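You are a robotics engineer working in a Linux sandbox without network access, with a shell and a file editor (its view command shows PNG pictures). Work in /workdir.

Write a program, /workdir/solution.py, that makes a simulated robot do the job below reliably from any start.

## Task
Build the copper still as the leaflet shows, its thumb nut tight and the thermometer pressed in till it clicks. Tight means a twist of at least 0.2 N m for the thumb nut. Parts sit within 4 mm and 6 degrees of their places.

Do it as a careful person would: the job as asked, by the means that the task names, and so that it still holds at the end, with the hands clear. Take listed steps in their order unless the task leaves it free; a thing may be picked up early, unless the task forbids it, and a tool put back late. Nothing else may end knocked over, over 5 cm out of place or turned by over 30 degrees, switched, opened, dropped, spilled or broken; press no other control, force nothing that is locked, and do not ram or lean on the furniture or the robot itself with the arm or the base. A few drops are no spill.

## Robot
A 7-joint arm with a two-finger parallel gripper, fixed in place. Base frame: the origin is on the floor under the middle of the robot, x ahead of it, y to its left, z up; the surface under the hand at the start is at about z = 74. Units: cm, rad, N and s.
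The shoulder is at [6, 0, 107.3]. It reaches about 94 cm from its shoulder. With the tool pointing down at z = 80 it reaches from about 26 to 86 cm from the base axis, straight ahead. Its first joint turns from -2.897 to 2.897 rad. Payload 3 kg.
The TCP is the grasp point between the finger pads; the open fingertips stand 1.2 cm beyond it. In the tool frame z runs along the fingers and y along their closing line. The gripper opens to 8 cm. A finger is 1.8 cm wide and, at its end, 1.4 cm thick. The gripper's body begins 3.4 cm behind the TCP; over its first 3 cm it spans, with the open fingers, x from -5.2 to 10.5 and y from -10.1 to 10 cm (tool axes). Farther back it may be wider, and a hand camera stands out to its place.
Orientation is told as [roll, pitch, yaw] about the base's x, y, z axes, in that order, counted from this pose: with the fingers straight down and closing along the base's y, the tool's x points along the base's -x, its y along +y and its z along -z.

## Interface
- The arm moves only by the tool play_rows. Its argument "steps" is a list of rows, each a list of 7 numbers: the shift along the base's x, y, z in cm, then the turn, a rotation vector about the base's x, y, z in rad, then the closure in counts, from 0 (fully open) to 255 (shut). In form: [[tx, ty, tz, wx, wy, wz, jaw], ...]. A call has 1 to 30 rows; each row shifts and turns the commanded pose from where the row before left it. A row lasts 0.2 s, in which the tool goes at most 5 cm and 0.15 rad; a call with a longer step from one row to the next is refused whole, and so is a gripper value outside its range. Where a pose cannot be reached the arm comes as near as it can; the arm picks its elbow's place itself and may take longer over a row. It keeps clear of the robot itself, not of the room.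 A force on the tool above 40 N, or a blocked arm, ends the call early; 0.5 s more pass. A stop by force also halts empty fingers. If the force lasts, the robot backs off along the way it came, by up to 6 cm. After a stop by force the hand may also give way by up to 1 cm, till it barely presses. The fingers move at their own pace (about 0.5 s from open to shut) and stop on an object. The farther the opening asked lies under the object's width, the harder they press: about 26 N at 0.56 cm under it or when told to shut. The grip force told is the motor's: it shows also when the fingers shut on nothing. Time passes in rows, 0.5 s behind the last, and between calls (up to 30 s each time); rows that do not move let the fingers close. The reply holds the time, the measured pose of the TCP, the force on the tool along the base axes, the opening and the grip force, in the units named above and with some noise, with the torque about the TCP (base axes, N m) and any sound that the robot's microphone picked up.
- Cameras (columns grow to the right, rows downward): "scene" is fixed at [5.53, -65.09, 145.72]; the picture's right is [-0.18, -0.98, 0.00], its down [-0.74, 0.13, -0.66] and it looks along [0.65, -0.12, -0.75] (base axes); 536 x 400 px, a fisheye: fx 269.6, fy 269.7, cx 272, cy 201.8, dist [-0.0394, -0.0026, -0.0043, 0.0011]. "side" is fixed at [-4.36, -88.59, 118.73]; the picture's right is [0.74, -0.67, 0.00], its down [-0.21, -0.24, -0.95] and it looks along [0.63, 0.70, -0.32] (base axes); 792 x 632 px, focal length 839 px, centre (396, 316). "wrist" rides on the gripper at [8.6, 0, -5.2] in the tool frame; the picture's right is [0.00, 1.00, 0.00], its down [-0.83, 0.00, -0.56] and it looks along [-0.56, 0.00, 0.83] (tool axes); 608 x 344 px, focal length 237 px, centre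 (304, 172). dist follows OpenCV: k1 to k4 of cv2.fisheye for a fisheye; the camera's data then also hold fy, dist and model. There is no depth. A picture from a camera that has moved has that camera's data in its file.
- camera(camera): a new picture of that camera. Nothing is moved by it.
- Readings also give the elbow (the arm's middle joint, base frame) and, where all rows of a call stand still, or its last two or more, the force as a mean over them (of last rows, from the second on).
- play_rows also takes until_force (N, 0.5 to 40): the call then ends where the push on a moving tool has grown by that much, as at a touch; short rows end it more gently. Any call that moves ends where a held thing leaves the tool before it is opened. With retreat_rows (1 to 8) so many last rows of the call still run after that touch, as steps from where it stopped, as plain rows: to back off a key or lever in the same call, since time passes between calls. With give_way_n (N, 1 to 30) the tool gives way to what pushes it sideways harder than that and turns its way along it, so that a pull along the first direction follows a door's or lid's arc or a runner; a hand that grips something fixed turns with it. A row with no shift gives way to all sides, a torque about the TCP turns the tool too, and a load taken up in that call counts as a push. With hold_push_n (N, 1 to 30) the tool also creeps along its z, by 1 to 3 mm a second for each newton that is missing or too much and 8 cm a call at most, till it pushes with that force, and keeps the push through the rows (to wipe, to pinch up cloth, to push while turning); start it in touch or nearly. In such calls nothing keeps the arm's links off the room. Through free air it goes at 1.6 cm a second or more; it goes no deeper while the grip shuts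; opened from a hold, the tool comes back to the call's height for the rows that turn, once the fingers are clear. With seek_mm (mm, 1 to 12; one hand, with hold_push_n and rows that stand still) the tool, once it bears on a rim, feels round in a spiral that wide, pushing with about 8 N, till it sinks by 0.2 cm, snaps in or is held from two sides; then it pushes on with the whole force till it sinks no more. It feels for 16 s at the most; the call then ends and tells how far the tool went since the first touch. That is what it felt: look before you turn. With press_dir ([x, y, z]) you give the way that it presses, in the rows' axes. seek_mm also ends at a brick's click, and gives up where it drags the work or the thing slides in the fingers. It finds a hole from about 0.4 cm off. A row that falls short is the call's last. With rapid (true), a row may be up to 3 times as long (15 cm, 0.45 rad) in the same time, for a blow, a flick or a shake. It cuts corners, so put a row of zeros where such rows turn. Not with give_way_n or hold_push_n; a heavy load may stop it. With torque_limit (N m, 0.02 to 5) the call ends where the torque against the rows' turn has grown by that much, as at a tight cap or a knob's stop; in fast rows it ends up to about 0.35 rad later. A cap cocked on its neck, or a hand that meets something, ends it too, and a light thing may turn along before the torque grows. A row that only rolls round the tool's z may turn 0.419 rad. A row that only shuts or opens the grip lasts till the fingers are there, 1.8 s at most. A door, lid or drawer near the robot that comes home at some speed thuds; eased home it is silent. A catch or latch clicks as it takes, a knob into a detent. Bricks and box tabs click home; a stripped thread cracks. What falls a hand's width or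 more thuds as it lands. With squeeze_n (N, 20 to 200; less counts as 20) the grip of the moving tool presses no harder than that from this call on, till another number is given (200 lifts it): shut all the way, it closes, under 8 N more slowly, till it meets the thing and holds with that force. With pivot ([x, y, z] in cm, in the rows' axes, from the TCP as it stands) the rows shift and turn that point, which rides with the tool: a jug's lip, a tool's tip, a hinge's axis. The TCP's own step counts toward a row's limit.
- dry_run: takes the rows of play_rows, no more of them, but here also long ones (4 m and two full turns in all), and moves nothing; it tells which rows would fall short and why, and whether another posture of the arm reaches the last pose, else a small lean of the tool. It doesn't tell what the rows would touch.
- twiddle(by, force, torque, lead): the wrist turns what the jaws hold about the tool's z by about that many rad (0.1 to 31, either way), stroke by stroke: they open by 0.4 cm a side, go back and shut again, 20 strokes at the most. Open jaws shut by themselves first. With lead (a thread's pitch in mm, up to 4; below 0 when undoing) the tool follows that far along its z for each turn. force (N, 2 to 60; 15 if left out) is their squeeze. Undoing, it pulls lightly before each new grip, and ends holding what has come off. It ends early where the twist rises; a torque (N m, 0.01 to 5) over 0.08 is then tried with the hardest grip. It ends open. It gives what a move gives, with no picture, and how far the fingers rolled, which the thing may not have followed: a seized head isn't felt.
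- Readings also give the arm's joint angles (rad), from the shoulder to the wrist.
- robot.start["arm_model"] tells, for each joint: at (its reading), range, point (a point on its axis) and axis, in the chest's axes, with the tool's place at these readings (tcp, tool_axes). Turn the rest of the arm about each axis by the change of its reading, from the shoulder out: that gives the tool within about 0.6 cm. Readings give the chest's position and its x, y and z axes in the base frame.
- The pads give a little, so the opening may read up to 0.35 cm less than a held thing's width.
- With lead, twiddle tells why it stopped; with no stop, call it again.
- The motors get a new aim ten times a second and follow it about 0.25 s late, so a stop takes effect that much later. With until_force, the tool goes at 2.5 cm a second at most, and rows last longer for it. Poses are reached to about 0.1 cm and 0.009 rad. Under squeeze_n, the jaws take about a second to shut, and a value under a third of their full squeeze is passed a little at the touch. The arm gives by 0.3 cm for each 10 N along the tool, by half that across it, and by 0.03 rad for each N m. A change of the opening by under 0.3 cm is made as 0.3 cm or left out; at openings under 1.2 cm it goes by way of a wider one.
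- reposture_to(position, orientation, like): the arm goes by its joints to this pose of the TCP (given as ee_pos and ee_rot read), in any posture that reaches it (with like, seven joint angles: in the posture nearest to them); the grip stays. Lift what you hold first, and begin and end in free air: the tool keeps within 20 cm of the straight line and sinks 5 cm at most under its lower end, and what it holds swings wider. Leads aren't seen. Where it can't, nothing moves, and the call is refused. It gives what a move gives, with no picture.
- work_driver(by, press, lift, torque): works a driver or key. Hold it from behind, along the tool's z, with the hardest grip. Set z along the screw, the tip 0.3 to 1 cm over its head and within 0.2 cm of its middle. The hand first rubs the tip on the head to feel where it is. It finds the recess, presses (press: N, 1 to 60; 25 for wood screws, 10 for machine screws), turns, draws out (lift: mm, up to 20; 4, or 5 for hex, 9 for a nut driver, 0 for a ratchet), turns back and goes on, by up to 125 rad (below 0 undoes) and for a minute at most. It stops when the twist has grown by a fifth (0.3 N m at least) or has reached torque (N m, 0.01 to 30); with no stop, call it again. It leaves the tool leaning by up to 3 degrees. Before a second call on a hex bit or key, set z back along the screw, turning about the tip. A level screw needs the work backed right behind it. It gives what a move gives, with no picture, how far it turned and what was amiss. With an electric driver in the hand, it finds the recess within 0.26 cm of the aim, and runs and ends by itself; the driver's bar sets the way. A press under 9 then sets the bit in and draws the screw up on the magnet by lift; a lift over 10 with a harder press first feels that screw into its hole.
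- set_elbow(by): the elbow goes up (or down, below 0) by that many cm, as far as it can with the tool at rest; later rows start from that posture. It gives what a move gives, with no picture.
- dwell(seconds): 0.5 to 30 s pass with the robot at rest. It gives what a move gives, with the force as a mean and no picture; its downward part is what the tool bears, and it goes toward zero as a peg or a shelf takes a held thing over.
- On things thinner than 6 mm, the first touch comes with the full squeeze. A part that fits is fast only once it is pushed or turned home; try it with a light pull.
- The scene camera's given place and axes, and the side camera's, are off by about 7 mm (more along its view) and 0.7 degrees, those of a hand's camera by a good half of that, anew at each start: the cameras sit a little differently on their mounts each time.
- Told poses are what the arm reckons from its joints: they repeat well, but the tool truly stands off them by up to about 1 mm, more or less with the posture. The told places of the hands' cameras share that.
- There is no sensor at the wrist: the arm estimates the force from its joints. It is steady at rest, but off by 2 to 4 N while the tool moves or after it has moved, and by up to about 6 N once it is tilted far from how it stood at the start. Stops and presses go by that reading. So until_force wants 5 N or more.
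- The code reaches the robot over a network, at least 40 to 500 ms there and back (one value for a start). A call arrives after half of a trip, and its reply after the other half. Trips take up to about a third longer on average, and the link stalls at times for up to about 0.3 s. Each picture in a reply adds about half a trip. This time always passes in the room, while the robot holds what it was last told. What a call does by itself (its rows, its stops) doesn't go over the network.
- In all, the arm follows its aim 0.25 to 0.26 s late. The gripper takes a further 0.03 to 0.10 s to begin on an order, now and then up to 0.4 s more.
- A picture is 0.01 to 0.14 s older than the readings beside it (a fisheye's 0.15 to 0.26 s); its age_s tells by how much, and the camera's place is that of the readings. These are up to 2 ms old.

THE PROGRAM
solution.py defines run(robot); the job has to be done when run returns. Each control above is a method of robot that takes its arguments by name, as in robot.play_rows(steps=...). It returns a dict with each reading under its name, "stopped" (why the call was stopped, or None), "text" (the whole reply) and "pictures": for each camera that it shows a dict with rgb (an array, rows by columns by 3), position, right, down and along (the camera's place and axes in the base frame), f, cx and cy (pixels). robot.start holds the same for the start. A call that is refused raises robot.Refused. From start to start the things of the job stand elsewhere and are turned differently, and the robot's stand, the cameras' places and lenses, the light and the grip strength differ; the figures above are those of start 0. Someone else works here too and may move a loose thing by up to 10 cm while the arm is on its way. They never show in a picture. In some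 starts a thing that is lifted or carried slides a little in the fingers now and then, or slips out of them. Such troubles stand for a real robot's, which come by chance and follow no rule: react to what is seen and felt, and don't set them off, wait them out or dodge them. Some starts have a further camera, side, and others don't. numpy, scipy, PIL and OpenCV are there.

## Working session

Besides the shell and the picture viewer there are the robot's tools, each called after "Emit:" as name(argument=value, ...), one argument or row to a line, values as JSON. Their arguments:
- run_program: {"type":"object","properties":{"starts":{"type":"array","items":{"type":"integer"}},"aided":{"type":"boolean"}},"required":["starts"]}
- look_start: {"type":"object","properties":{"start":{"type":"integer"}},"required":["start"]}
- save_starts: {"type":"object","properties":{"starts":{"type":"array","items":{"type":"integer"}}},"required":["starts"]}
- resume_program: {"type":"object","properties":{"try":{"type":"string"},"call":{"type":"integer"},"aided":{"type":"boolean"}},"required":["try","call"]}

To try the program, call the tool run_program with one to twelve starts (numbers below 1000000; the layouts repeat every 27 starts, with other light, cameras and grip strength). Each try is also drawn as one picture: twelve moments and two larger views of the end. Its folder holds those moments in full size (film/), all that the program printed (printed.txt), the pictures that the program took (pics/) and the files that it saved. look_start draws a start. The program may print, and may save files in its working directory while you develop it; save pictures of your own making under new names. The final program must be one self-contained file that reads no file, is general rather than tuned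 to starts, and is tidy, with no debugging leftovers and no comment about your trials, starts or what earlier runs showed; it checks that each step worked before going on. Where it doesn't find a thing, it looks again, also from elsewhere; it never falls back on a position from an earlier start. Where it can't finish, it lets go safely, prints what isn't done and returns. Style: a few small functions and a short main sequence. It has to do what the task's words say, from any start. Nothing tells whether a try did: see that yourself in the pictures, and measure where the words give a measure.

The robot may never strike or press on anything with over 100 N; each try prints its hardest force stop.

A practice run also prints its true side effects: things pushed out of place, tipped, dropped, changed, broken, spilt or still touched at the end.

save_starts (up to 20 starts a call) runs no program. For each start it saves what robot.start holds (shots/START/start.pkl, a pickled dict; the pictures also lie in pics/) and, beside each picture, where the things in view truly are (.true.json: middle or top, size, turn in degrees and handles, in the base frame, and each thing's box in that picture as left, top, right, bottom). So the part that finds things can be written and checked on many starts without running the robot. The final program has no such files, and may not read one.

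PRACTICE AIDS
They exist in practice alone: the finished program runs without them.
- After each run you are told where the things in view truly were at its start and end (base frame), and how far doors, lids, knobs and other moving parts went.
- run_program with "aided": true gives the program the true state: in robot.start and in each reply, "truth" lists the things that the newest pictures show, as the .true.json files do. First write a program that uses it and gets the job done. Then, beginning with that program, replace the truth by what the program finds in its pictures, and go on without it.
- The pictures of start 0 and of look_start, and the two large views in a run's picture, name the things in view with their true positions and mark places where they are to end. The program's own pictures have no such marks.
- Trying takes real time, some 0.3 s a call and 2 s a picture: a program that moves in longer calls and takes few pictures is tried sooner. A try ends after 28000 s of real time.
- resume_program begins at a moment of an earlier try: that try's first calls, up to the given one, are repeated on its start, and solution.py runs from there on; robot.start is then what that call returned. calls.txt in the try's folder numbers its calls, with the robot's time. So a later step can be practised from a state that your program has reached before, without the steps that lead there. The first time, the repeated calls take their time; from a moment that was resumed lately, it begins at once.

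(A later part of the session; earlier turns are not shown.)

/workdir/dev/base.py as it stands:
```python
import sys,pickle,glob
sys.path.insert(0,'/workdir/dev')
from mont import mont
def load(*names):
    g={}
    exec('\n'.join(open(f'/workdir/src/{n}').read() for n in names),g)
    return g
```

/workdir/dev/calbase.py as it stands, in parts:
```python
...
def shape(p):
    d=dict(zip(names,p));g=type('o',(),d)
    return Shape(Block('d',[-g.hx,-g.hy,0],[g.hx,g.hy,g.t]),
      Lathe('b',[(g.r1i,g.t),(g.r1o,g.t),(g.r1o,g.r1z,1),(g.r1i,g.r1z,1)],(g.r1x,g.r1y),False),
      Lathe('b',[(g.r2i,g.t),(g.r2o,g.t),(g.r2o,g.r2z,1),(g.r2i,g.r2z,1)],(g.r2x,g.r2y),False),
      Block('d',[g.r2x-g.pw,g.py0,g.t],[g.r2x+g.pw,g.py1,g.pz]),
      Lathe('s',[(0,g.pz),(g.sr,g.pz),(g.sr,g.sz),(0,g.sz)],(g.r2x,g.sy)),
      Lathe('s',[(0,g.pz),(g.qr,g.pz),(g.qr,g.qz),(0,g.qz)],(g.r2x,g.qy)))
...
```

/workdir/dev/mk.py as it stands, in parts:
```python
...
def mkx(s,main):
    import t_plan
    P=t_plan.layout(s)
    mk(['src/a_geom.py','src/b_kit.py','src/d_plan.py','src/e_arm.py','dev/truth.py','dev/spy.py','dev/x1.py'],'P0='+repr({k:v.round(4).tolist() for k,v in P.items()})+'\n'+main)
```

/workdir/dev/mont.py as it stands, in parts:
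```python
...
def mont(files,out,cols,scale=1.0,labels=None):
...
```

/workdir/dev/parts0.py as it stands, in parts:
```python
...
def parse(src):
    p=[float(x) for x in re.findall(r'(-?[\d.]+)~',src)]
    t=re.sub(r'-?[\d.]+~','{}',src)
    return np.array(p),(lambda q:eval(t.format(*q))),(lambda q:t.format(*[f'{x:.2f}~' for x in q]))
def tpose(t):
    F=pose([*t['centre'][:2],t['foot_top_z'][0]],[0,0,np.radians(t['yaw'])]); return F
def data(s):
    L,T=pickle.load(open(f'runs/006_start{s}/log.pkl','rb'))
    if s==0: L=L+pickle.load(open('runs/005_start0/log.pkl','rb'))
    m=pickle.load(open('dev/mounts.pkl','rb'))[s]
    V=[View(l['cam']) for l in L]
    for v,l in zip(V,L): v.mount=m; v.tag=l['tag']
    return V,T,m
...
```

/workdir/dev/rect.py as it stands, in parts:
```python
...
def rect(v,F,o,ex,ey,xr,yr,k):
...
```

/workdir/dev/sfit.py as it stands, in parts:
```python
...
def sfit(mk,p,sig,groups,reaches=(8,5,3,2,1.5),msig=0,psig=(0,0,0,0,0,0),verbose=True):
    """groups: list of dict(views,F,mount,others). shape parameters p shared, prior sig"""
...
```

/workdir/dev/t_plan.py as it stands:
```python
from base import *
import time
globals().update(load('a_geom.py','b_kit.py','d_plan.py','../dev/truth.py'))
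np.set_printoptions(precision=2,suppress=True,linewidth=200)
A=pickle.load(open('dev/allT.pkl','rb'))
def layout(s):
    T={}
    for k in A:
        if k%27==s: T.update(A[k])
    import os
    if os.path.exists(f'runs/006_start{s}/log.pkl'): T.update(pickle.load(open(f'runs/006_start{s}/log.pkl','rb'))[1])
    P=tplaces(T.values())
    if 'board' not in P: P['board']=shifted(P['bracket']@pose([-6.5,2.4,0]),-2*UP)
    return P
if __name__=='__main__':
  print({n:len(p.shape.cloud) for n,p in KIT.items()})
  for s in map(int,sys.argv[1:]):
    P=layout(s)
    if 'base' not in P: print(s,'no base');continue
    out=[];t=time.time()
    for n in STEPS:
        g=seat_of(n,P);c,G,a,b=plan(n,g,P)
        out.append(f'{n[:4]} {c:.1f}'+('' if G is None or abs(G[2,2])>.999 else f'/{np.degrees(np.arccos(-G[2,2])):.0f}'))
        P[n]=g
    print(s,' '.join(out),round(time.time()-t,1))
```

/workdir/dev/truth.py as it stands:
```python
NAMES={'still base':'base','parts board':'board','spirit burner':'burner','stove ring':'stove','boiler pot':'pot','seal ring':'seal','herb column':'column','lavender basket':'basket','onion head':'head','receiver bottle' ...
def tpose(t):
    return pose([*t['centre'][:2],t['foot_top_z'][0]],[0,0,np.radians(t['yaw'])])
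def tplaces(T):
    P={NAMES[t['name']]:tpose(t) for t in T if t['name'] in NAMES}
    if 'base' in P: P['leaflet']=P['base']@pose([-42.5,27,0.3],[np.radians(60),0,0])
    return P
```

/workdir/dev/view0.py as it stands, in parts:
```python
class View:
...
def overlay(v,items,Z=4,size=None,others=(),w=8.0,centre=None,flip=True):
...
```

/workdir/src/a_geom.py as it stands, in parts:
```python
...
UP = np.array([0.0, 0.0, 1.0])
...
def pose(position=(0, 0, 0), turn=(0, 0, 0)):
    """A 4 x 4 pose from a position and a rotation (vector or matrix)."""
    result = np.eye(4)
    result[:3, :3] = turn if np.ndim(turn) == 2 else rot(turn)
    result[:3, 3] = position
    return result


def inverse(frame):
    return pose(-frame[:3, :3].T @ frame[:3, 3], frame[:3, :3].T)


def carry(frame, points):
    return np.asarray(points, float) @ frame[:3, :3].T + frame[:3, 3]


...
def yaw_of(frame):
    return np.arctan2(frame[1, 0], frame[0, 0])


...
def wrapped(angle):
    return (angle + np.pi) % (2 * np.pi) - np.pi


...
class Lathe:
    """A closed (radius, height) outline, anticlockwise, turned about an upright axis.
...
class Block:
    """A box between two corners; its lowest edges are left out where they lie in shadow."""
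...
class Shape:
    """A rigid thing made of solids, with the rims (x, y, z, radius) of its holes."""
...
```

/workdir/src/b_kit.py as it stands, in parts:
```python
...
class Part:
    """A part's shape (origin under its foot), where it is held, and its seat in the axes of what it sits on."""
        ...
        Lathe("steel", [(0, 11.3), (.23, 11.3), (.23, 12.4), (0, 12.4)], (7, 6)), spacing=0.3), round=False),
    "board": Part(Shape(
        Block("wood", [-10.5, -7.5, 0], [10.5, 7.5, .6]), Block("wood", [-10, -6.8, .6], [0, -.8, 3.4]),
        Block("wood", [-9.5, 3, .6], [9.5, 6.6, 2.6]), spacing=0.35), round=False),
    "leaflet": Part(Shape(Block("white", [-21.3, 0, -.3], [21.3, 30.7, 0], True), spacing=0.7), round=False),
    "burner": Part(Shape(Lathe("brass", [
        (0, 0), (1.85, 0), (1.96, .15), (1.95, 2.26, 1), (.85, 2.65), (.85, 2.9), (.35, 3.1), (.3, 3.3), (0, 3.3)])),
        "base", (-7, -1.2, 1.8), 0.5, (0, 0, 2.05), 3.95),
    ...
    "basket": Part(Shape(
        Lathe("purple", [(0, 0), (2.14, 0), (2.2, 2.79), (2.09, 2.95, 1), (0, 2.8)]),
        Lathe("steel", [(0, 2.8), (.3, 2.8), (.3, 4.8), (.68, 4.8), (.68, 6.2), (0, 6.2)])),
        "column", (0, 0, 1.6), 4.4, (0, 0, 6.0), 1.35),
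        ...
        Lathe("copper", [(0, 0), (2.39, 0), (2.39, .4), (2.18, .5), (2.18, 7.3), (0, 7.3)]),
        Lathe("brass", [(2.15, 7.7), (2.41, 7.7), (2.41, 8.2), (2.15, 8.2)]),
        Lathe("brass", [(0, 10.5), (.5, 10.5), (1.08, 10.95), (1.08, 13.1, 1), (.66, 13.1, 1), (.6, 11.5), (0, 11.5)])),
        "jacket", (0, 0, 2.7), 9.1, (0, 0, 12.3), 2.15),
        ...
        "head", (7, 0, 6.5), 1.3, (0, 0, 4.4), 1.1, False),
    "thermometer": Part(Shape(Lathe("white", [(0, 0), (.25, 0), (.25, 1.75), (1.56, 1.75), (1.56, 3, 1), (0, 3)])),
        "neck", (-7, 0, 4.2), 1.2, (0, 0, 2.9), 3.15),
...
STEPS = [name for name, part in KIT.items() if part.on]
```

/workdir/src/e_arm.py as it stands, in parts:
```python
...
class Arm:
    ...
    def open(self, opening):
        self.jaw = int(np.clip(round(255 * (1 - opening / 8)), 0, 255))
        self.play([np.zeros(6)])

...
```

View /workdir/dev/v/m.png

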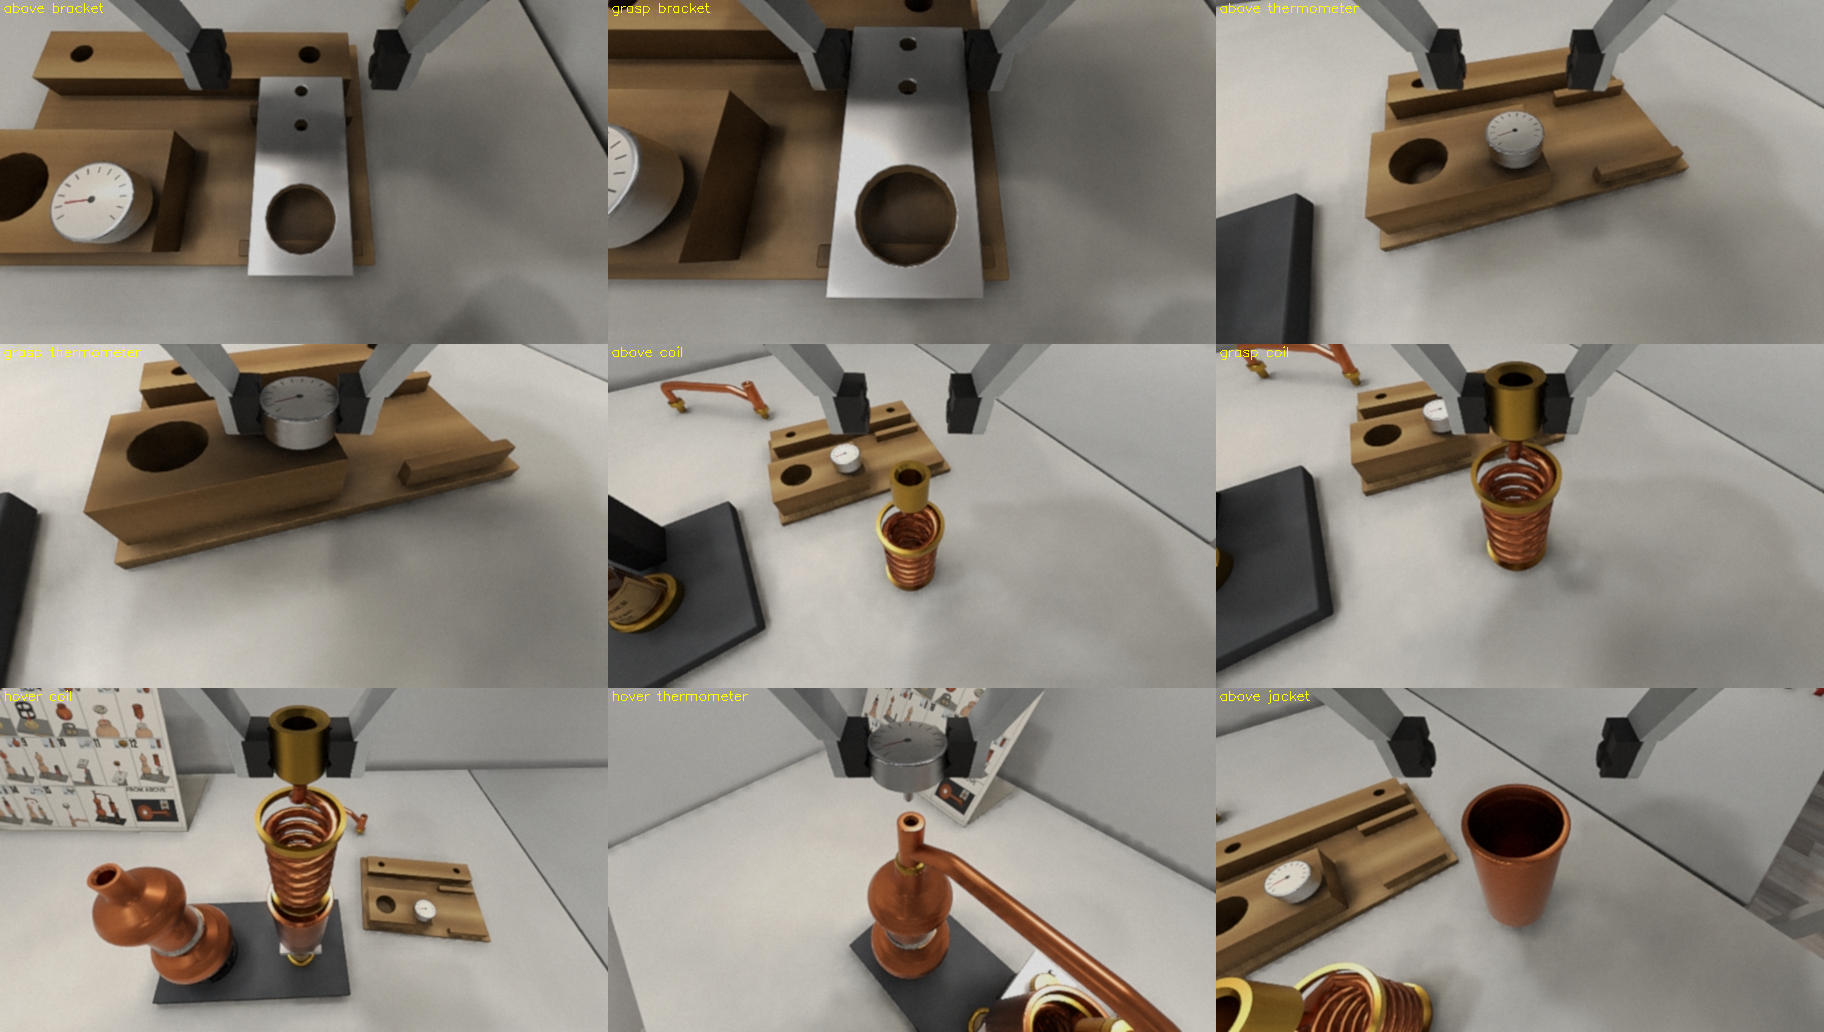

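```bash
cd /workdir && export OMP_NUM_THREADS=1 OPENBLAS_NUM_THREADS=1 && cat > dev/fit2.py <<'E'
from parts0 import *
KIT=load('a_geom.py','b_kit.py')['KIT']
M=pickle.load(open('dev/mounts.pkl','rb'))
def views(run,sel,m):
    out=[]
    for l in pickle.load(open(f'runs/{run}/log.pkl','rb'))[0]:
        if sel(l):
            v=View(l['cam']);v.mount=m;v.w=l['w'];v.l=l;out.append(v)
    return out
if __name__=='__main__':
    V=views('011_start13',lambda l:l['tag'] in[('above','thermometer'),('grasp','thermometer'),('above','coil'),('above','jacket'),('hover','coil'),('above','neck'),('grasp','neck')],M[13])
    for v in V: print(v.l['tag'],{k:(t['centre'],t['yaw']) for k,t in v.l['truth'].items() if k in('board','thermometer')})
    t=[v.l['truth']['board'] for v in V if 'board' in v.l['truth']][0];F=tpose(t)
    th=[v.l['truth']['thermometer'] for v in V if 'thermometer' in v.l['truth']][0]
    print(t,carry(inverse(F),tpose(th)[:3,3]))
    src="Shape(Block('wood',[-10.5,-7.5,0],[10.5,7.5,.6~]),Block('wood',[-10~,-6.8~,.6],[0~,-.8~,3.4~]),Block('wood',[-9.5~,3~,.6],[9.5~,6.6~,2.6~]),Block('wood',[3~,-7.2~,.6],[10~,-6.4~,2]),Block('wood',[3~,1.4~,.6],[10~,2.2~,2]),rims=[(-7~,-3.8~,3.4,1.7~),(-7~,4.8~,2.6,.65~),(7~,4.8~,2.6,.65~)],spacing=.3)"
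    p,mk,fmt=parse(src)
    G=[dict(views=V,F=F,mount=M[13],others=[(KIT['thermometer'].shape,tpose(th))])]
    if len(sys.argv)>1: p=sfit(mk,p,0.5,G,(8,6,5,4,3,2,2),0,(.1,.1,0,0,0,.005))
    print(fmt(p),G[0].get('d'))
    mont([overlay(v,[(mk(p),G[0]['F'])],0,600,G[0]['others'],v.w) for v in V[:2]+V[-4:]],'dev/v/m.png',3)
E
python dev/fit2.py 1
```

```text
('above', 'jacket') {'thermometer': ([55.2, -22.0, 77.7], -98.0), 'board': ([59.7, -24.2, 75.7], -98.0)}
('above', 'coil') {'thermometer': ([55.2, -22.0, 77.7], -98.0), 'board': ([59.7, -24.2, 75.7], -98.0)}
('hover', 'coil') {'thermometer': ([55.2, -22.0, 77.7], -98.0), 'board': ([59.7, -24.2, 75.7], -98.0)}
('above', 'neck') {'thermometer': ([55.2, -22.0, 77.7], -98.0), 'board': ([59.7, -24.2, 75.7], -98.0)}
('grasp', 'neck') {'thermometer': ([55.2, -22.0, 77.7], -98.0), 'board': ([59.7, -24.2, 75.7], -98.0)}
('above', 'thermometer') {'thermometer': ([55.2, -22.0, 77.7], -98.0), 'board': ([59.7, -24.2, 75.7], -98.0)}
('grasp', 'thermometer') {'thermometer': ([55.2, -22.0, 77.7], -98.0), 'board': ([59.7, -24.2, 75.7], -98.0)}
{'name': 'parts board', 'centre': [59.7, -24.2, 75.7], 'size': [21.0, 15.0, 3.4], 'yaw': -98.0, 'tilt': 0, 'foot_top_z': [74.0, 77.4]} [-1.552 -4.762  2.2  ]
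8 median abs 0.986
6 median abs 0.592
5 median abs 0.447
4 median abs 0.427
3 median abs 0.405
2 median abs 0.353
2 median abs 0.34
Shape(Block('wood',[-10.5,-7.5,0],[10.5,7.5,0.63~]),Block('wood',[-9.94~,-6.51~,.6],[0.03~,-0.53~,3.44~]),Block('wood',[-9.35~,3.01~,.6],[9.31~,6.57~,2.74~]),Block('wood',[3.08~,-6.69~,.6],[9.63~,-6.38~,2]),Block('wood',[3.41~,1.84~,.6],[10.12~,1.87~,2]),rims=[(-7.19~,-3.48~,3.4,1.67~),(-7.00~,4.80~,2.6,0.65~),(7.00~,4.80~,2.6,0.65~)],spacing=.3) [-0.246  0.074  0.     0.     0.    -0.001]
```

View /workdir/dev/v/m.png

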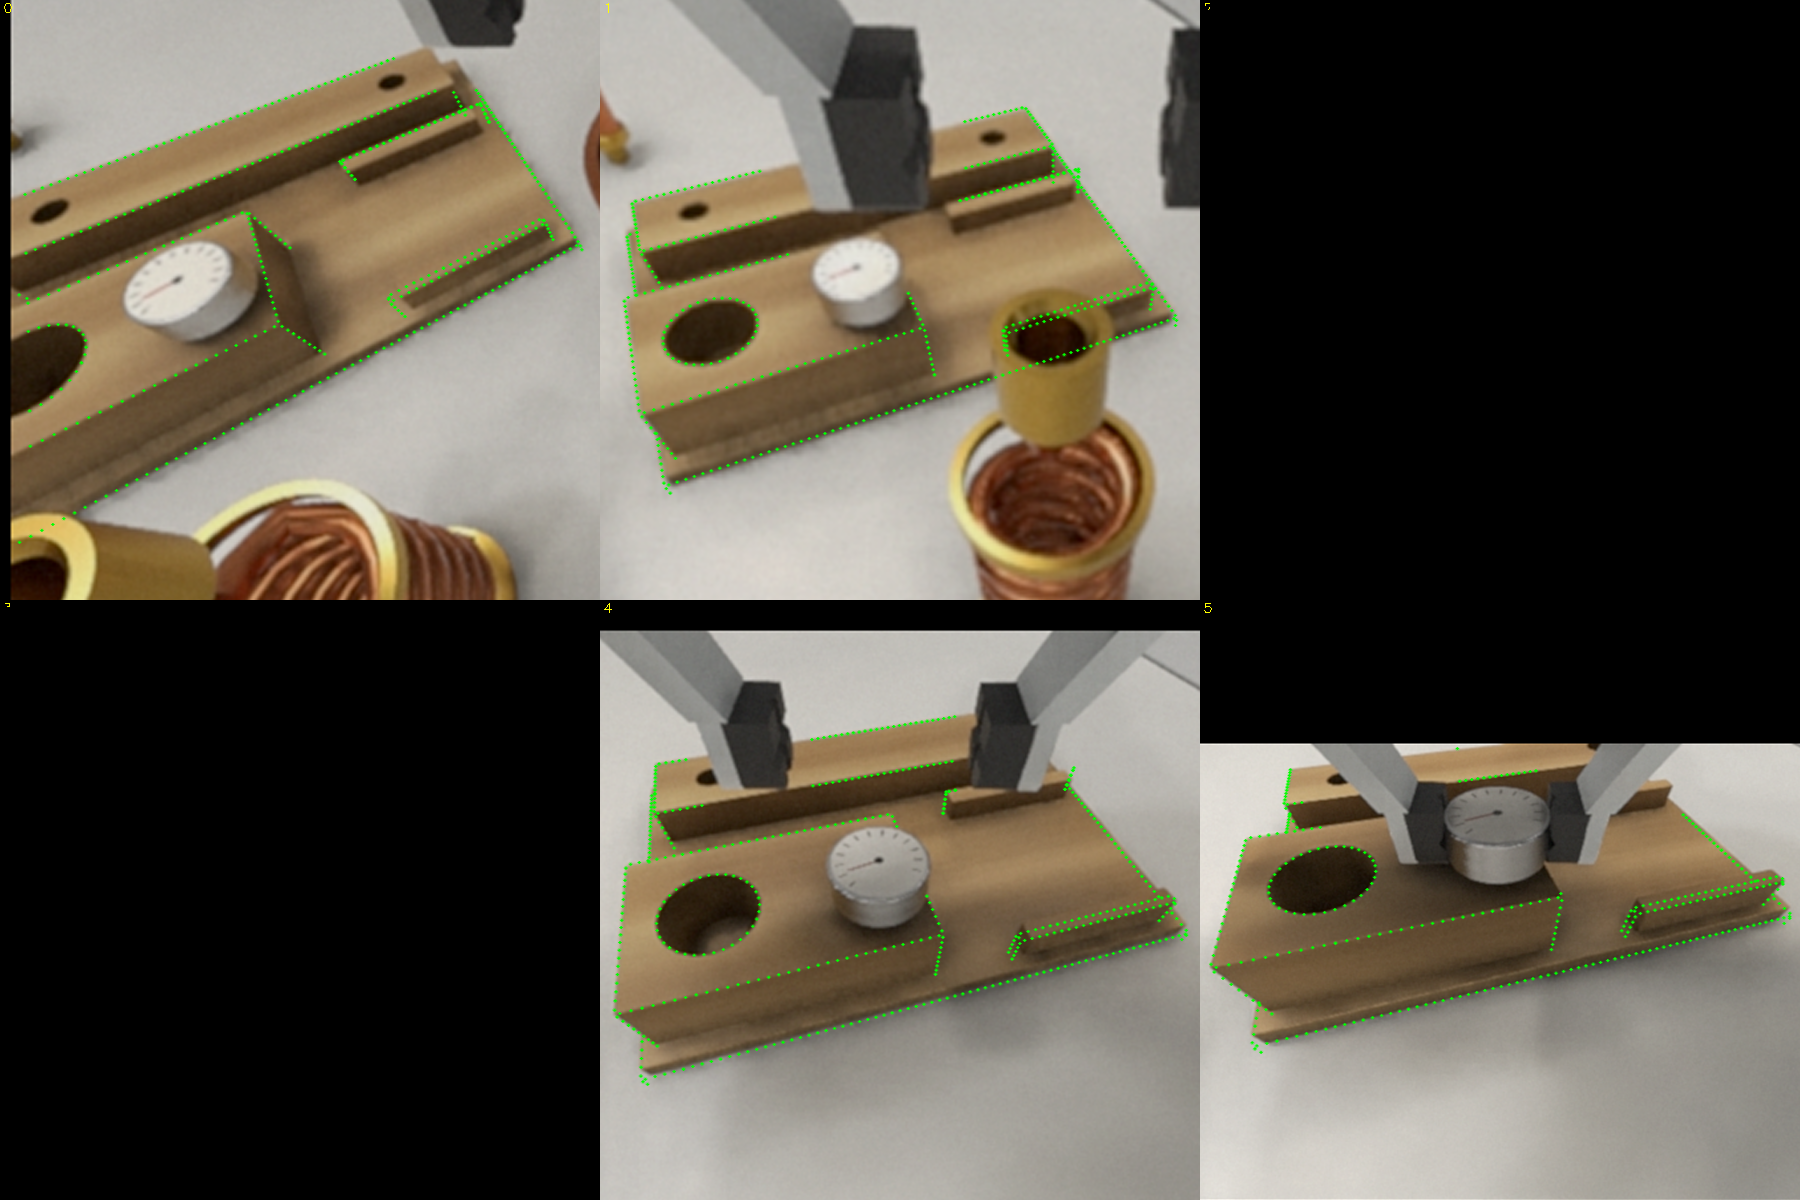

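```bash
cd /workdir && export OMP_NUM_THREADS=1 OPENBLAS_NUM_THREADS=1 && cat > dev/fit3.py <<'E'
from fit2 import *
V=views('011_start13',lambda l:l['tag'] in[('above','thermometer'),('grasp','thermometer'),('above','coil'),('above','jacket')],M[13])
t=V[0].l['truth']['board'];F=tpose(t);th=V[0].l['truth']['thermometer']
src="Shape(Block('wood',[-10.5,-7.5,0],[10.5,7.5,.8~]),Block('wood',[-10~,-6.8~,.6],[0~,-.8~,3.4]),Block('wood',[-9.4~,2.8~,.6],[9.4~,6.4~,2.7~]),Block('wood',[3.4~,-6.8~,.6],[9.6~,-6.0~,2]),Block('wood',[3.4~,1.2~,.6],[9.6~,2.0~,2]),rims=[(-7.2~,-3.8~,3.4,1.7~),(-7~,4.6~,2.8,.65~),(7~,4.6~,2.8,.65~)],spacing=.3)"
p,mk,fmt=parse(src)
G=[dict(views=V,F=F,mount=M[13],others=[(KIT['thermometer'].shape,tpose(th))])]
p=sfit(mk,p,0.15,G,(4,3,3,2,2),0,(.03,.03,0,0,0,.003),False)
print(fmt(p),G[0].get('d'))
ims=[overlay(v,[(mk(p),G[0]['F'])],0,450,G[0]['others'],v.w) for v in (V[0],V[2])]
S={'coil':"Shape(Lathe('copper',[(0,0),(2.39~,0),(2.39~,.4~),(2.15~,.5),(2.15~,7.3),(0,7.3)]),Lathe('brass',[(2.1~,8.3~),(2.41~,8.3~),(2.41~,8.7~),(2.1~,8.7~)]),Lathe('brass',[(0,10.7~),(1.08~,10.7~),(1.08~,13.1,1),(.7~,13.1,1),(.6,11.5),(0,11.5)]))",
'thermometer':"Shape(Lathe('white',[(0,0),(.25,0),(.25,1.75),(1.58~,1.75~),(1.58~,2.95~,1),(0,3)]))",
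'seal':"Shape(Lathe('white',[(1.8~,0),(2~,0),(2,.9),(2.82~,.9~),(2.82~,1.4~,1),(1.79~,1.4~,1)]))",
'basket':"Shape(Lathe('steel',[(0,0),(2.14~,0),(2.2~,2.9~,1),(2.0~,2.9~,1),(0,2.8)]),Lathe('steel',[(0,2.8),(.3~,2.8),(.3~,4.8),(.68~,4.8~),(.68~,6.2~),(0,6.2)]))"}
runs=[('011_start13',13),('007_start13',13),('014_start0',0),('014_start2',2)]
for n,src in S.items():
    p,mk,fmt=parse(src);G=[]
    for r,s in runs:
        V=views(r,lambda l:l['tag'] in[('above',n),('grasp',n)] and n in l['truth'],M[s])
        if V: G.append(dict(views=V,F=tpose(V[0].l['truth'][n]),mount=M[s]))
    if n in('coil','thermometer'):
        for s in (0,2,13,20):
            V,T,m=data(s);t=T[{'coil':'cooling coil'}.get(n,n)];F=tpose(t)
            G.append(dict(views=[v for v in V if np.linalg.norm(v.told[:3,3]-F[:3,3])<38],F=F,mount=m))
    p=sfit(mk,p,0.2,G,(6,5,4,3,3,2,2),0,(.05,.05,0.0,0,0,0),False)
    print(n,fmt(p),[g['d'][:2] for g in G])
    ims+=[overlay(v,[(mk(p),G[0]['F'])],0,450,(),v.w) for v in G[0]['views'][:2]]
    if n in('coil',): ims+=[overlay(v,[(mk(p),G[1]['F'])],0,450) for v in G[1]['views'][-2:]]
mont(ims,'dev/v/m.png',4)
E
python dev/fit3.py
```

```text
Shape(Block('wood',[-10.5,-7.5,0],[10.5,7.5,0.78~]),Block('wood',[-10.00~,-6.75~,.6],[-0.01~,-0.74~,3.4]),Block('wood',[-9.43~,2.85~,.6],[9.37~,6.41~,2.68~]),Block('wood',[3.45~,-6.95~,.6],[9.60~,-6.00~,2]),Block('wood',[3.39~,1.26~,.6],[9.59~,1.78~,2]),rims=[(-7.22~,-3.75~,3.4,1.68~),(-6.92~,4.54~,2.8,0.60~),(6.99~,4.53~,2.8,0.60~)],spacing=.3) [ 0.012  0.001  0.     0.     0.    -0.002]
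coil Shape(Lathe('copper',[(0,0),(2.14~,0),(2.40~,0.36~),(2.17~,.5),(2.18~,7.3),(0,7.3)]),Lathe('brass',[(2.14~,8.38~),(2.40~,8.40~),(2.29~,8.47~),(2.11~,8.59~)]),Lathe('brass',[(0,10.70~),(1.04~,10.73~),(1.12~,13.1,1),(0.61~,13.1,1),(.6,11.5),(0,11.5)])) [array([-0.044,  0.006]), array([-0.052, -0.055]), array([0., 0.]), array([-0.011, -0.009]), array([ 0.022, -0.006])]
thermometer Shape(Lathe('white',[(0,0),(.25,0),(.25,1.75),(1.59~,1.83~),(1.54~,3.02~,1),(0,3)])) [array([-0.001,  0.024]), array([0.021, 0.009]), array([0., 0.]), array([0., 0.]), array([0., 0.])]
seal Shape(Lathe('white',[(1.84~,0),(1.96~,0),(2,.9),(2.85~,0.87~),(2.83~,1.41~,1),(1.79~,1.36~,1)])) [array([-0.018,  0.073]), array([ 0.007, -0.066])]
basket Shape(Lathe('steel',[(0,0),(2.18~,0),(2.07~,2.95~,1),(2.07~,2.96~,1),(0,2.8)]),Lathe('steel',[(0,2.8),(0.26~,2.8),(0.38~,4.8),(0.72~,4.88~),(0.66~,6.19~),(0,6.2)])) [array([-0.033,  0.075]), array([ 0.026, -0.075])]
```

View /workdir/dev/v/m.png

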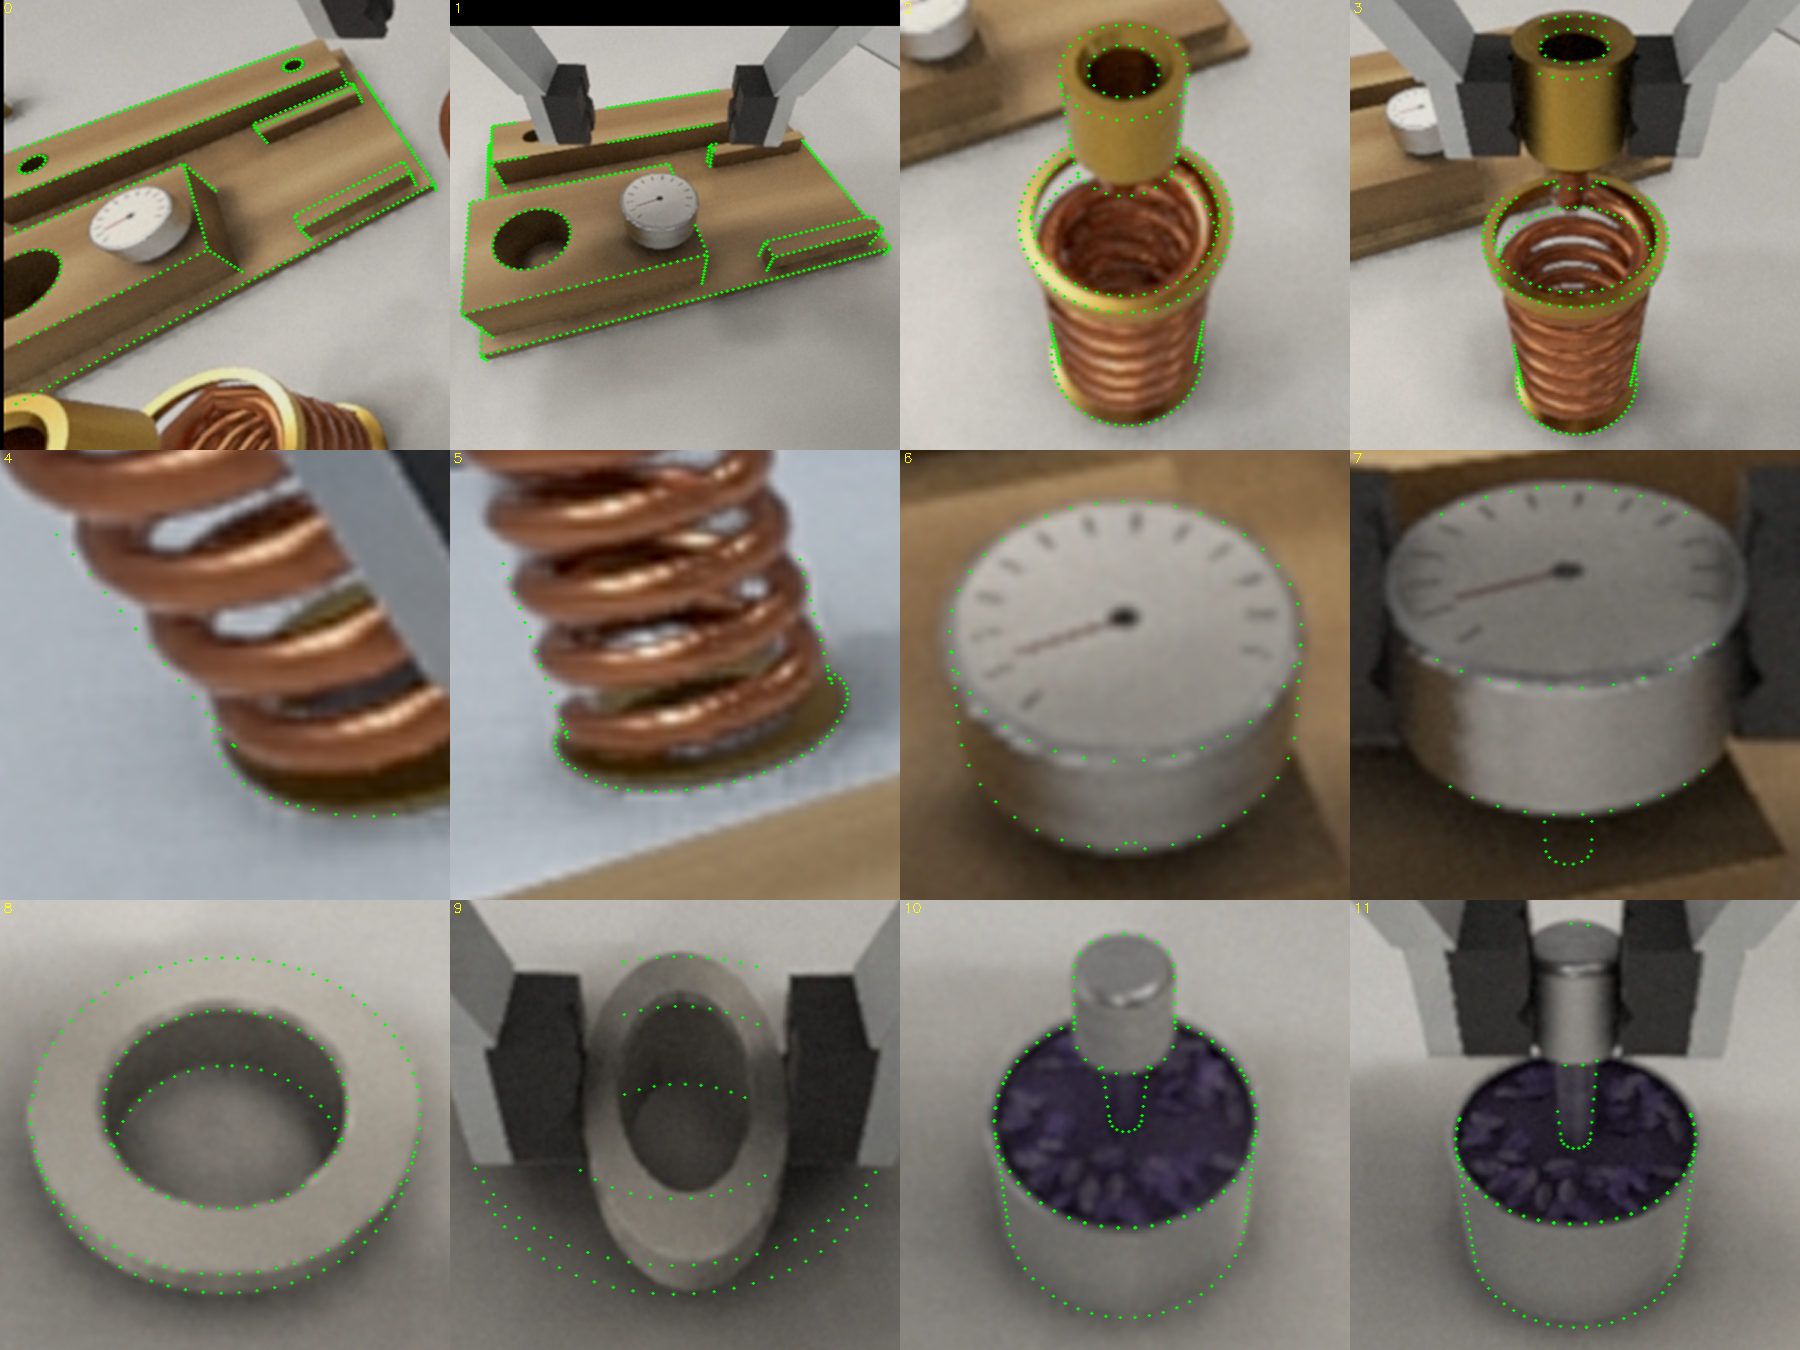

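```bash
cd /workdir && export OMP_NUM_THREADS=1 OPENBLAS_NUM_THREADS=1 && python - <<'E'
import re
s=open('src/b_kit.py').read()
a=s.index('    "board": Part(');b=s.index('    "leaflet"')
s=s[:a]+'''    "board": Part(Shape(
        Block("wood", [-10.5, -7.5, 0], [10.5, 7.5, .8]), Block("wood", [-10, -6.75, .8], [0, -.75, 3.4]),
        Block("wood", [-9.4, 2.8, .8], [9.4, 6.35, 2.75]), Block("wood", [3.4, -6.85, .8], [9.6, -6.1, 2]),
        Block("wood", [3.4, 1.2, .8], [9.6, 1.9, 2]),
        rims=[(-7.2, -3.75, 3.4, 1.68), (-7, 4.55, 2.75, .6), (7, 4.55, 2.75, .6)], spacing=0.3), round=False),
'''+s[b:]
s=s.replace('''        Lathe("purple", [(0, 0), (2.14, 0), (2.2, 2.79), (2.09, 2.95, 1), (0, 2.8)]),
        Lathe("steel", [(0, 2.8), (.3, 2.8), (.3, 4.8), (.68, 4.8), (.68, 6.2), (0, 6.2)])),''','''        Lathe("purple", [(0, 2.6), (2.07, 2.6), (2.07, 2.95, 1), (0, 2.9)]),
        Lathe("steel", [(0, 0), (2.18, 0), (2.2, 2.8), (.3, 2.8), (.3, 4.85), (.68, 4.85), (.68, 6.2), (0, 6.2)])),''')
s=s.replace('''        Lathe("brass", [(2.15, 7.7), (2.41, 7.7), (2.41, 8.2), (2.15, 8.2)]),
        Lathe("brass", [(0, 10.5), (.5, 10.5), (1.08, 10.95), (1.08, 13.1, 1), (.66, 13.1, 1), (.6, 11.5), (0, 11.5)])),''','''        Lathe("brass", [(2.12, 8), (2.41, 8), (2.41, 8.45), (2.12, 8.45)]),
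        Lathe("brass", [(0, 11.1), (1.09, 11.1), (1.09, 13.1), (.85, 13.1), (.62, 12.9, 1), (.6, 11.5), (0, 11.5)])),''')
s=s.replace("(.25, 1.75), (1.56, 1.75), (1.56, 3, 1)","(.25, 1.8), (1.58, 1.8), (1.57, 3, 1)")
open('src/b_kit.py','w').write(s)
E
cat > dev/fit4.py <<'E'
from fit2 import *
from rect import rect
src="Shape(Lathe('copper',[(0,0),(2.39~,0),(2.39~,.4~),(2.17~,.5),(2.17~,7.3),(0,7.3)]),Lathe('brass',[(2.12~,8.0~),(2.41~,8.0~),(2.41~,8.45~),(2.12~,8.45~)]),Lathe('brass',[(0,11.1),(1.09~,11.1~),(1.09~,13.1),(.85,13.1),(.62~,12.9~,1),(.6,11.5),(0,11.5)]))"
p,mk,fmt=parse(src);n='coil'
V=views('011_start13',lambda l:l['tag'] in[('above',n),('grasp',n),('above','jacket')],M[13])
G=[dict(views=V,F=tpose(V[1].l['truth'][n]),mount=M[13])]
for s in (0,2,13,20,6,1):
    V,T,m=data(s);F=tpose(T['cooling coil'])
    G.append(dict(views=[v for v in V if np.linalg.norm(v.told[:3,3]-F[:3,3])<42],F=F,mount=m))
p=sfit(mk,p,0.15,G,(4,3,3,2,2),0,(.05,.05,0.0,0,0,0),False);print(fmt(p))
ims=[overlay(v,[(mk(p),G[0]['F'])],0,450,(),v.w) for v in G[0]['views']]+[overlay(v,[(mk(p),G[3]['F'])],0,450) for v in G[3]['views'][:1]]
mont(ims,'/tmp/a.png',4)
L=pickle.load(open('runs/014_start0/log.pkl','rb'))[0]
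t=[l['truth']['still leaflet'] for l in L if 'still leaflet' in l['truth']];print(t[:1])
ims=[]
for r,s in (('014_start0',0),('014_start2',2)):
  L=pickle.load(open(f'runs/{r}/log.pkl','rb'))[0]
  t=[l['truth']['still leaflet'] for l in L if 'still leaflet' in l['truth']]
  if not t: continue
  t=t[0];print(t)
  yaw=np.radians(t['yaw']);F=pose(t['centre'],yaw*UP)@pose(turn=(np.radians(60),0,0))@pose([0,-15.35,0])
  v=View([l for l in L if l['tag'][0]=='survey'][5]['cam']);v.mount=M[s]
  ims.append(rect(v,F,[0,0,0],[1,0,0],[0,1,0],(-24,24),(-3,25),18))
mont(ims,'/tmp/b.png',2)
I=[cv2.imread(f'/tmp/{x}.png') for x in 'ab'];W=max(i.shape[1] for i in I)
cv2.imwrite('dev/v/m.png',np.vstack([np.pad(i,((0,0),(0,W-i.shape[1]),(0,0))) for i in I]))
E
python dev/fit4.py; grep -l leaflet shots/*/pics/*.true.json | head -30 | tr '\n' ' '
```

```text
Shape(Lathe('copper',[(0,0),(2.19~,0),(2.40~,0.35~),(2.18~,.5),(2.19~,7.3),(0,7.3)]),Lathe('brass',[(2.16~,7.92~),(2.40~,7.87~),(2.42~,8.38~),(2.12~,8.41~)]),Lathe('brass',[(0,11.1),(1.06~,11.16~),(1.12~,13.1),(.85,13.1),(0.65~,12.99~,1),(.6,11.5),(0,11.5)]))
[{'name': 'still leaflet', 'centre': [93.1, 33.2, 87.3], 'size': [42.0, 19.3, 26.5], 'yaw': -90.0, 'tilt': 0, 'foot_top_z': [74.0, 100.5]}]
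{'name': 'still leaflet', 'centre': [93.1, 33.2, 87.3], 'size': [42.0, 19.3, 26.5], 'yaw': -90.0, 'tilt': 0, 'foot_top_z': [74.0, 100.5]}
{'name': 'still leaflet', 'centre': [92.8, 33.5, 87.3], 'size': [42.0, 19.3, 26.5], 'yaw': -88.0, 'tilt': 0, 'foot_top_z': [74.0, 100.5]}
```

View /workdir/dev/v/m.png

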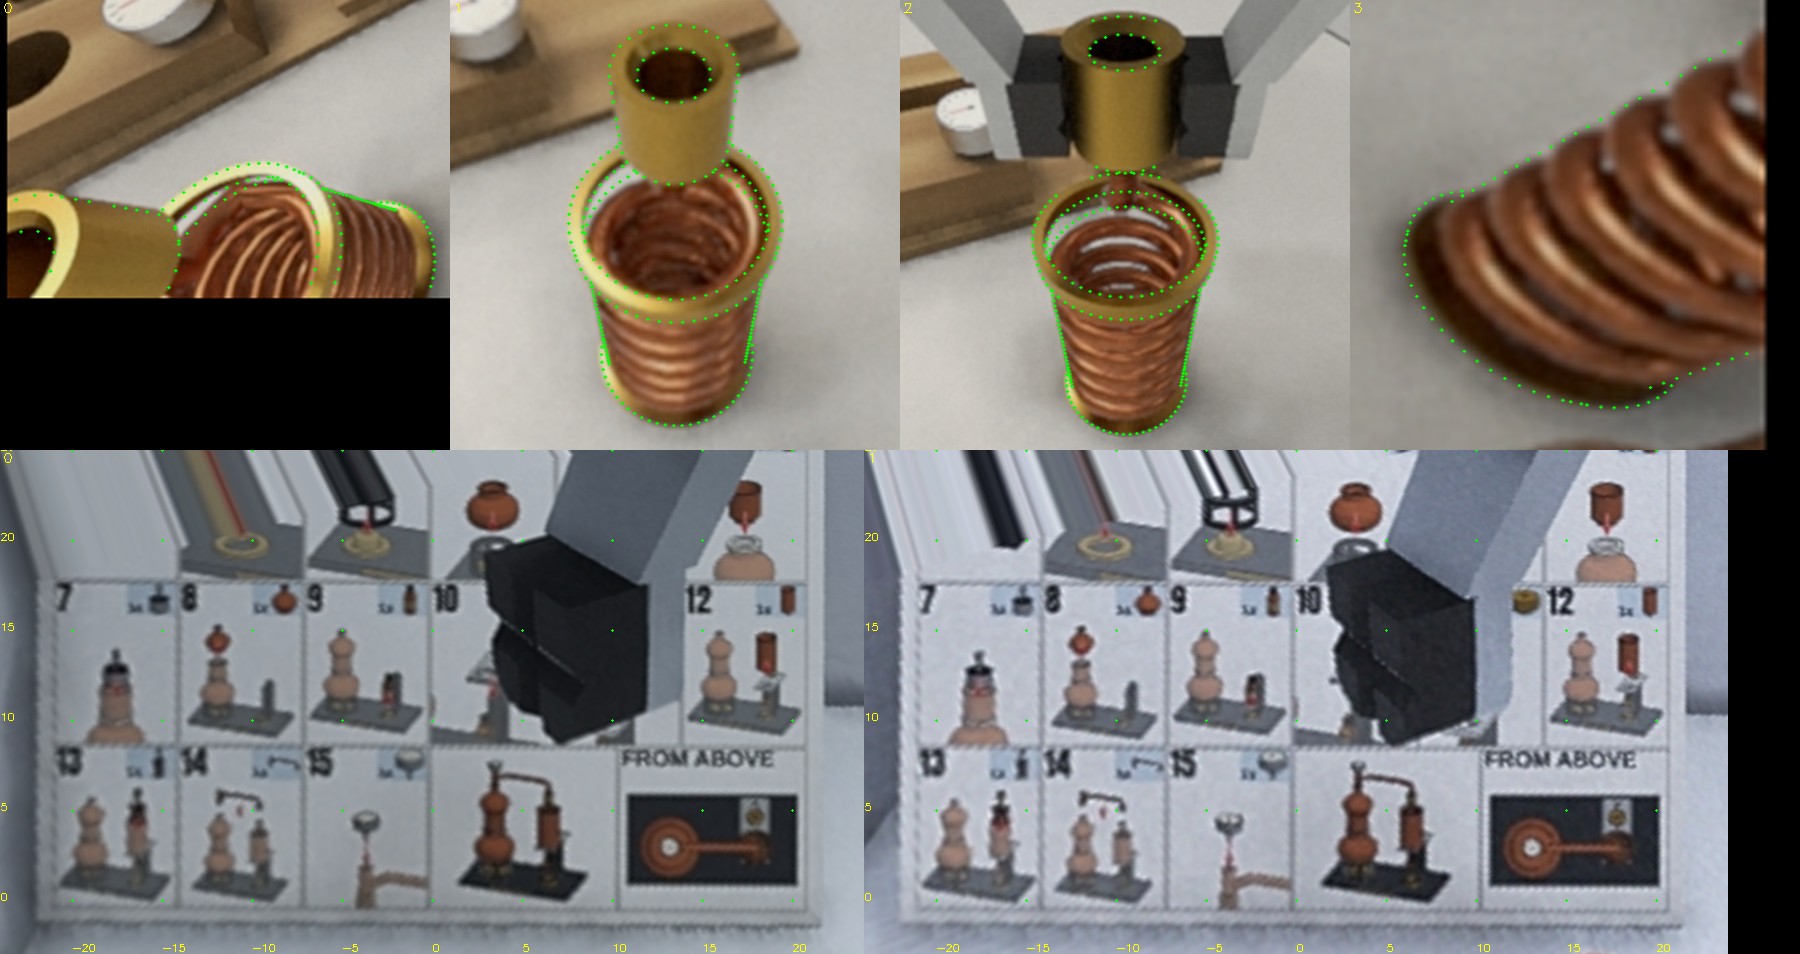

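```bash
cd /workdir && export OMP_NUM_THREADS=1 OPENBLAS_NUM_THREADS=1 && python - <<'E'
import sys;sys.path.insert(0,'dev')
from t_plan import *
for s in range(27):
    P=layout(s)
    if 'base' not in P: print(s,'nobase');continue
    B=inverse(P['base']);xy=np.array([carry(B,P[n][:3,3]) for n in STEPS+['board'] if n in P])
    lf=[A[k]['still leaflet'] for k in A if k%27==s and 'still leaflet' in A[k]]
    for f in glob.glob(f'runs/014_start{s}/log.pkl'): lf+=[l['truth']['still leaflet'] for l in pickle.load(open(f,'rb'))[0] if 'still leaflet' in l['truth']]
    print(s,P['base'][:2,3],'x',xy[:,0].min().round(),xy[:,0].max().round(),'y',xy[:,1].min().round(),xy[:,1].max().round(),'board',carry(B,P['board'][:3,3])[:2],np.degrees(wrapped(yaw_of(P['board'])-yaw_of(P['base']))).round(),'jz',P['jacket'][2,3] if 'jacket' in P else None,'nz',P['neck'][2,3] if 'neck' in P else None,'leaf',lf and (carry(B,lf[0]['centre'])[:2],lf[0]['centre'][:2]))
E
```

```text
0 [ 56.5 -10. ] x -44.0 42.0 y -14.0 26.0 board [32.  10.9] -1.0 jz 74.0 nz 74.0 leaf (array([-43.2,  36.6]), [93.1, 33.2])
1 [66.5 -5. ] x -46.0 38.0 y -19.0 22.0 board [32.2  4. ] -8.0 jz 74.0 nz 74.0 leaf []
2 [56.5 -5. ] x -45.0 39.0 y -15.0 19.0 board [31.8 19.4] -16.0 jz 74.0 nz 74.0 leaf (array([-38.5,  36.3]), [92.8, 33.5])
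3 [ 56.5 -10. ] x -45.0 34.0 y -15.0 26.0 board [27.4 16.2] 11.0 jz 74.0 nz 74.0 leaf []
4 [56.5  0. ] x -49.0 38.0 y -20.0 21.0 board [25.74 18.57] -7.0 jz 74.0 nz 74.0 leaf (array([-42.2,  36.1]), [92.6, 42.2])
5 [ 61.5 -15. ] x -42.0 40.0 y -16.0 26.0 board [33.58 11.07] 18.0 jz 74.0 nz 74.0 leaf []
6 [ 56.5 -10. ] x -45.0 37.0 y -24.0 20.0 board [30.5 10.5] 0.0 jz 74.0 nz 74.0 leaf []
7 [61.5 -5. ] x -46.0 39.0 y -22.0 23.0 board [32.4  8.4] -2.0 jz 74.0 nz 74.0 leaf (array([-43.4,  36. ]), [97.5, 38.4])
8 [51.5  5. ] x -47.0 45.0 y -18.0 26.0 board [27.8  7.2] 2.0 jz 74.0 nz 74.0 leaf (array([-38.5,  35.4]), [86.9, 43.5])
9 [51.5  5. ] x -47.0 42.0 y -21.0 25.0 board [34.41 13.5 ] -13.0 jz 74.0 nz 74.0 leaf []
10 [61.5  0. ] x -43.0 46.0 y -18.0 26.0 board [30.1  8.7] 0.0 jz 74.0 nz 74.0 leaf []
11 [  5.  -51.5] x -40.0 38.0 y -17.0 24.0 board [30.5 10.5] 0.0 jz 74.0 nz 74.0 leaf []
12 nobase
13 [51.5  5. ] x -45.0 47.0 y -16.0 28.0 board [29.2  8.2] -8.0 jz 74.0 nz 74.0 leaf []
14 [56.5  5. ] x -47.0 41.0 y -17.0 29.0 board [34.4 11.2] -1.0 jz 74.0 nz 74.0 leaf (array([-41.3,  29.3]), [85.8, 46.3])
15 [51.5  0. ] x -49.0 37.0 y -20.0 26.0 board [30.5 10.5] 0.0 jz 74.0 nz 74.0 leaf []
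16 nobase
17 [ 56.5 -10. ] x -39.0 39.0 y -15.0 31.0 board [32.42 19.19] 27.0 jz 74.0 nz 74.0 leaf []
18 [66.5  5. ] x -44.0 39.0 y -17.0 20.0 board [20.54 18.87] -7.0 jz 74.0 nz 74.0 leaf []
19 [ 51.5 -10. ] x -45.0 44.0 y -17.0 28.0 board [28.2 10.8] -7.0 jz 74.0 nz 74.0 leaf (array([-42. ,  35.9]), [87.4, 32.0])
20 [56.5 -5. ] x -44.0 36.0 y -23.0 33.0 board [29.4 14.8] 10.0 jz 74.0 nz 74.0 leaf []
21 [ 40. -40.] x -48.0 38.0 y -19.0 26.0 board [31.28  9.48] -2.0 jz 74.0 nz 74.0 leaf (array([-42.57,  36.2 ]), [95.7, -35.5])
22 [61.5  5. ] x -41.0 37.0 y -18.0 25.0 board [30.03 14.07] 8.0 jz 74.0 nz 74.0 leaf []
23 [56.5  5. ] x -41.0 42.0 y -19.0 26.0 board [34.9 13. ] 4.0 jz 74.0 nz 73.7 leaf []
24 nobase
25 [56.5  5. ] x -41.0 39.0 y -21.0 22.0 board [32.18 16.16] 3.0 jz 74.0 nz 74.0 leaf []
26 [ 51.5 -10. ] x -41.0 45.0 y -15.0 24.0 board [30.5 10.5] 0.0 jz 74.0 nz 74.0 leaf []
```

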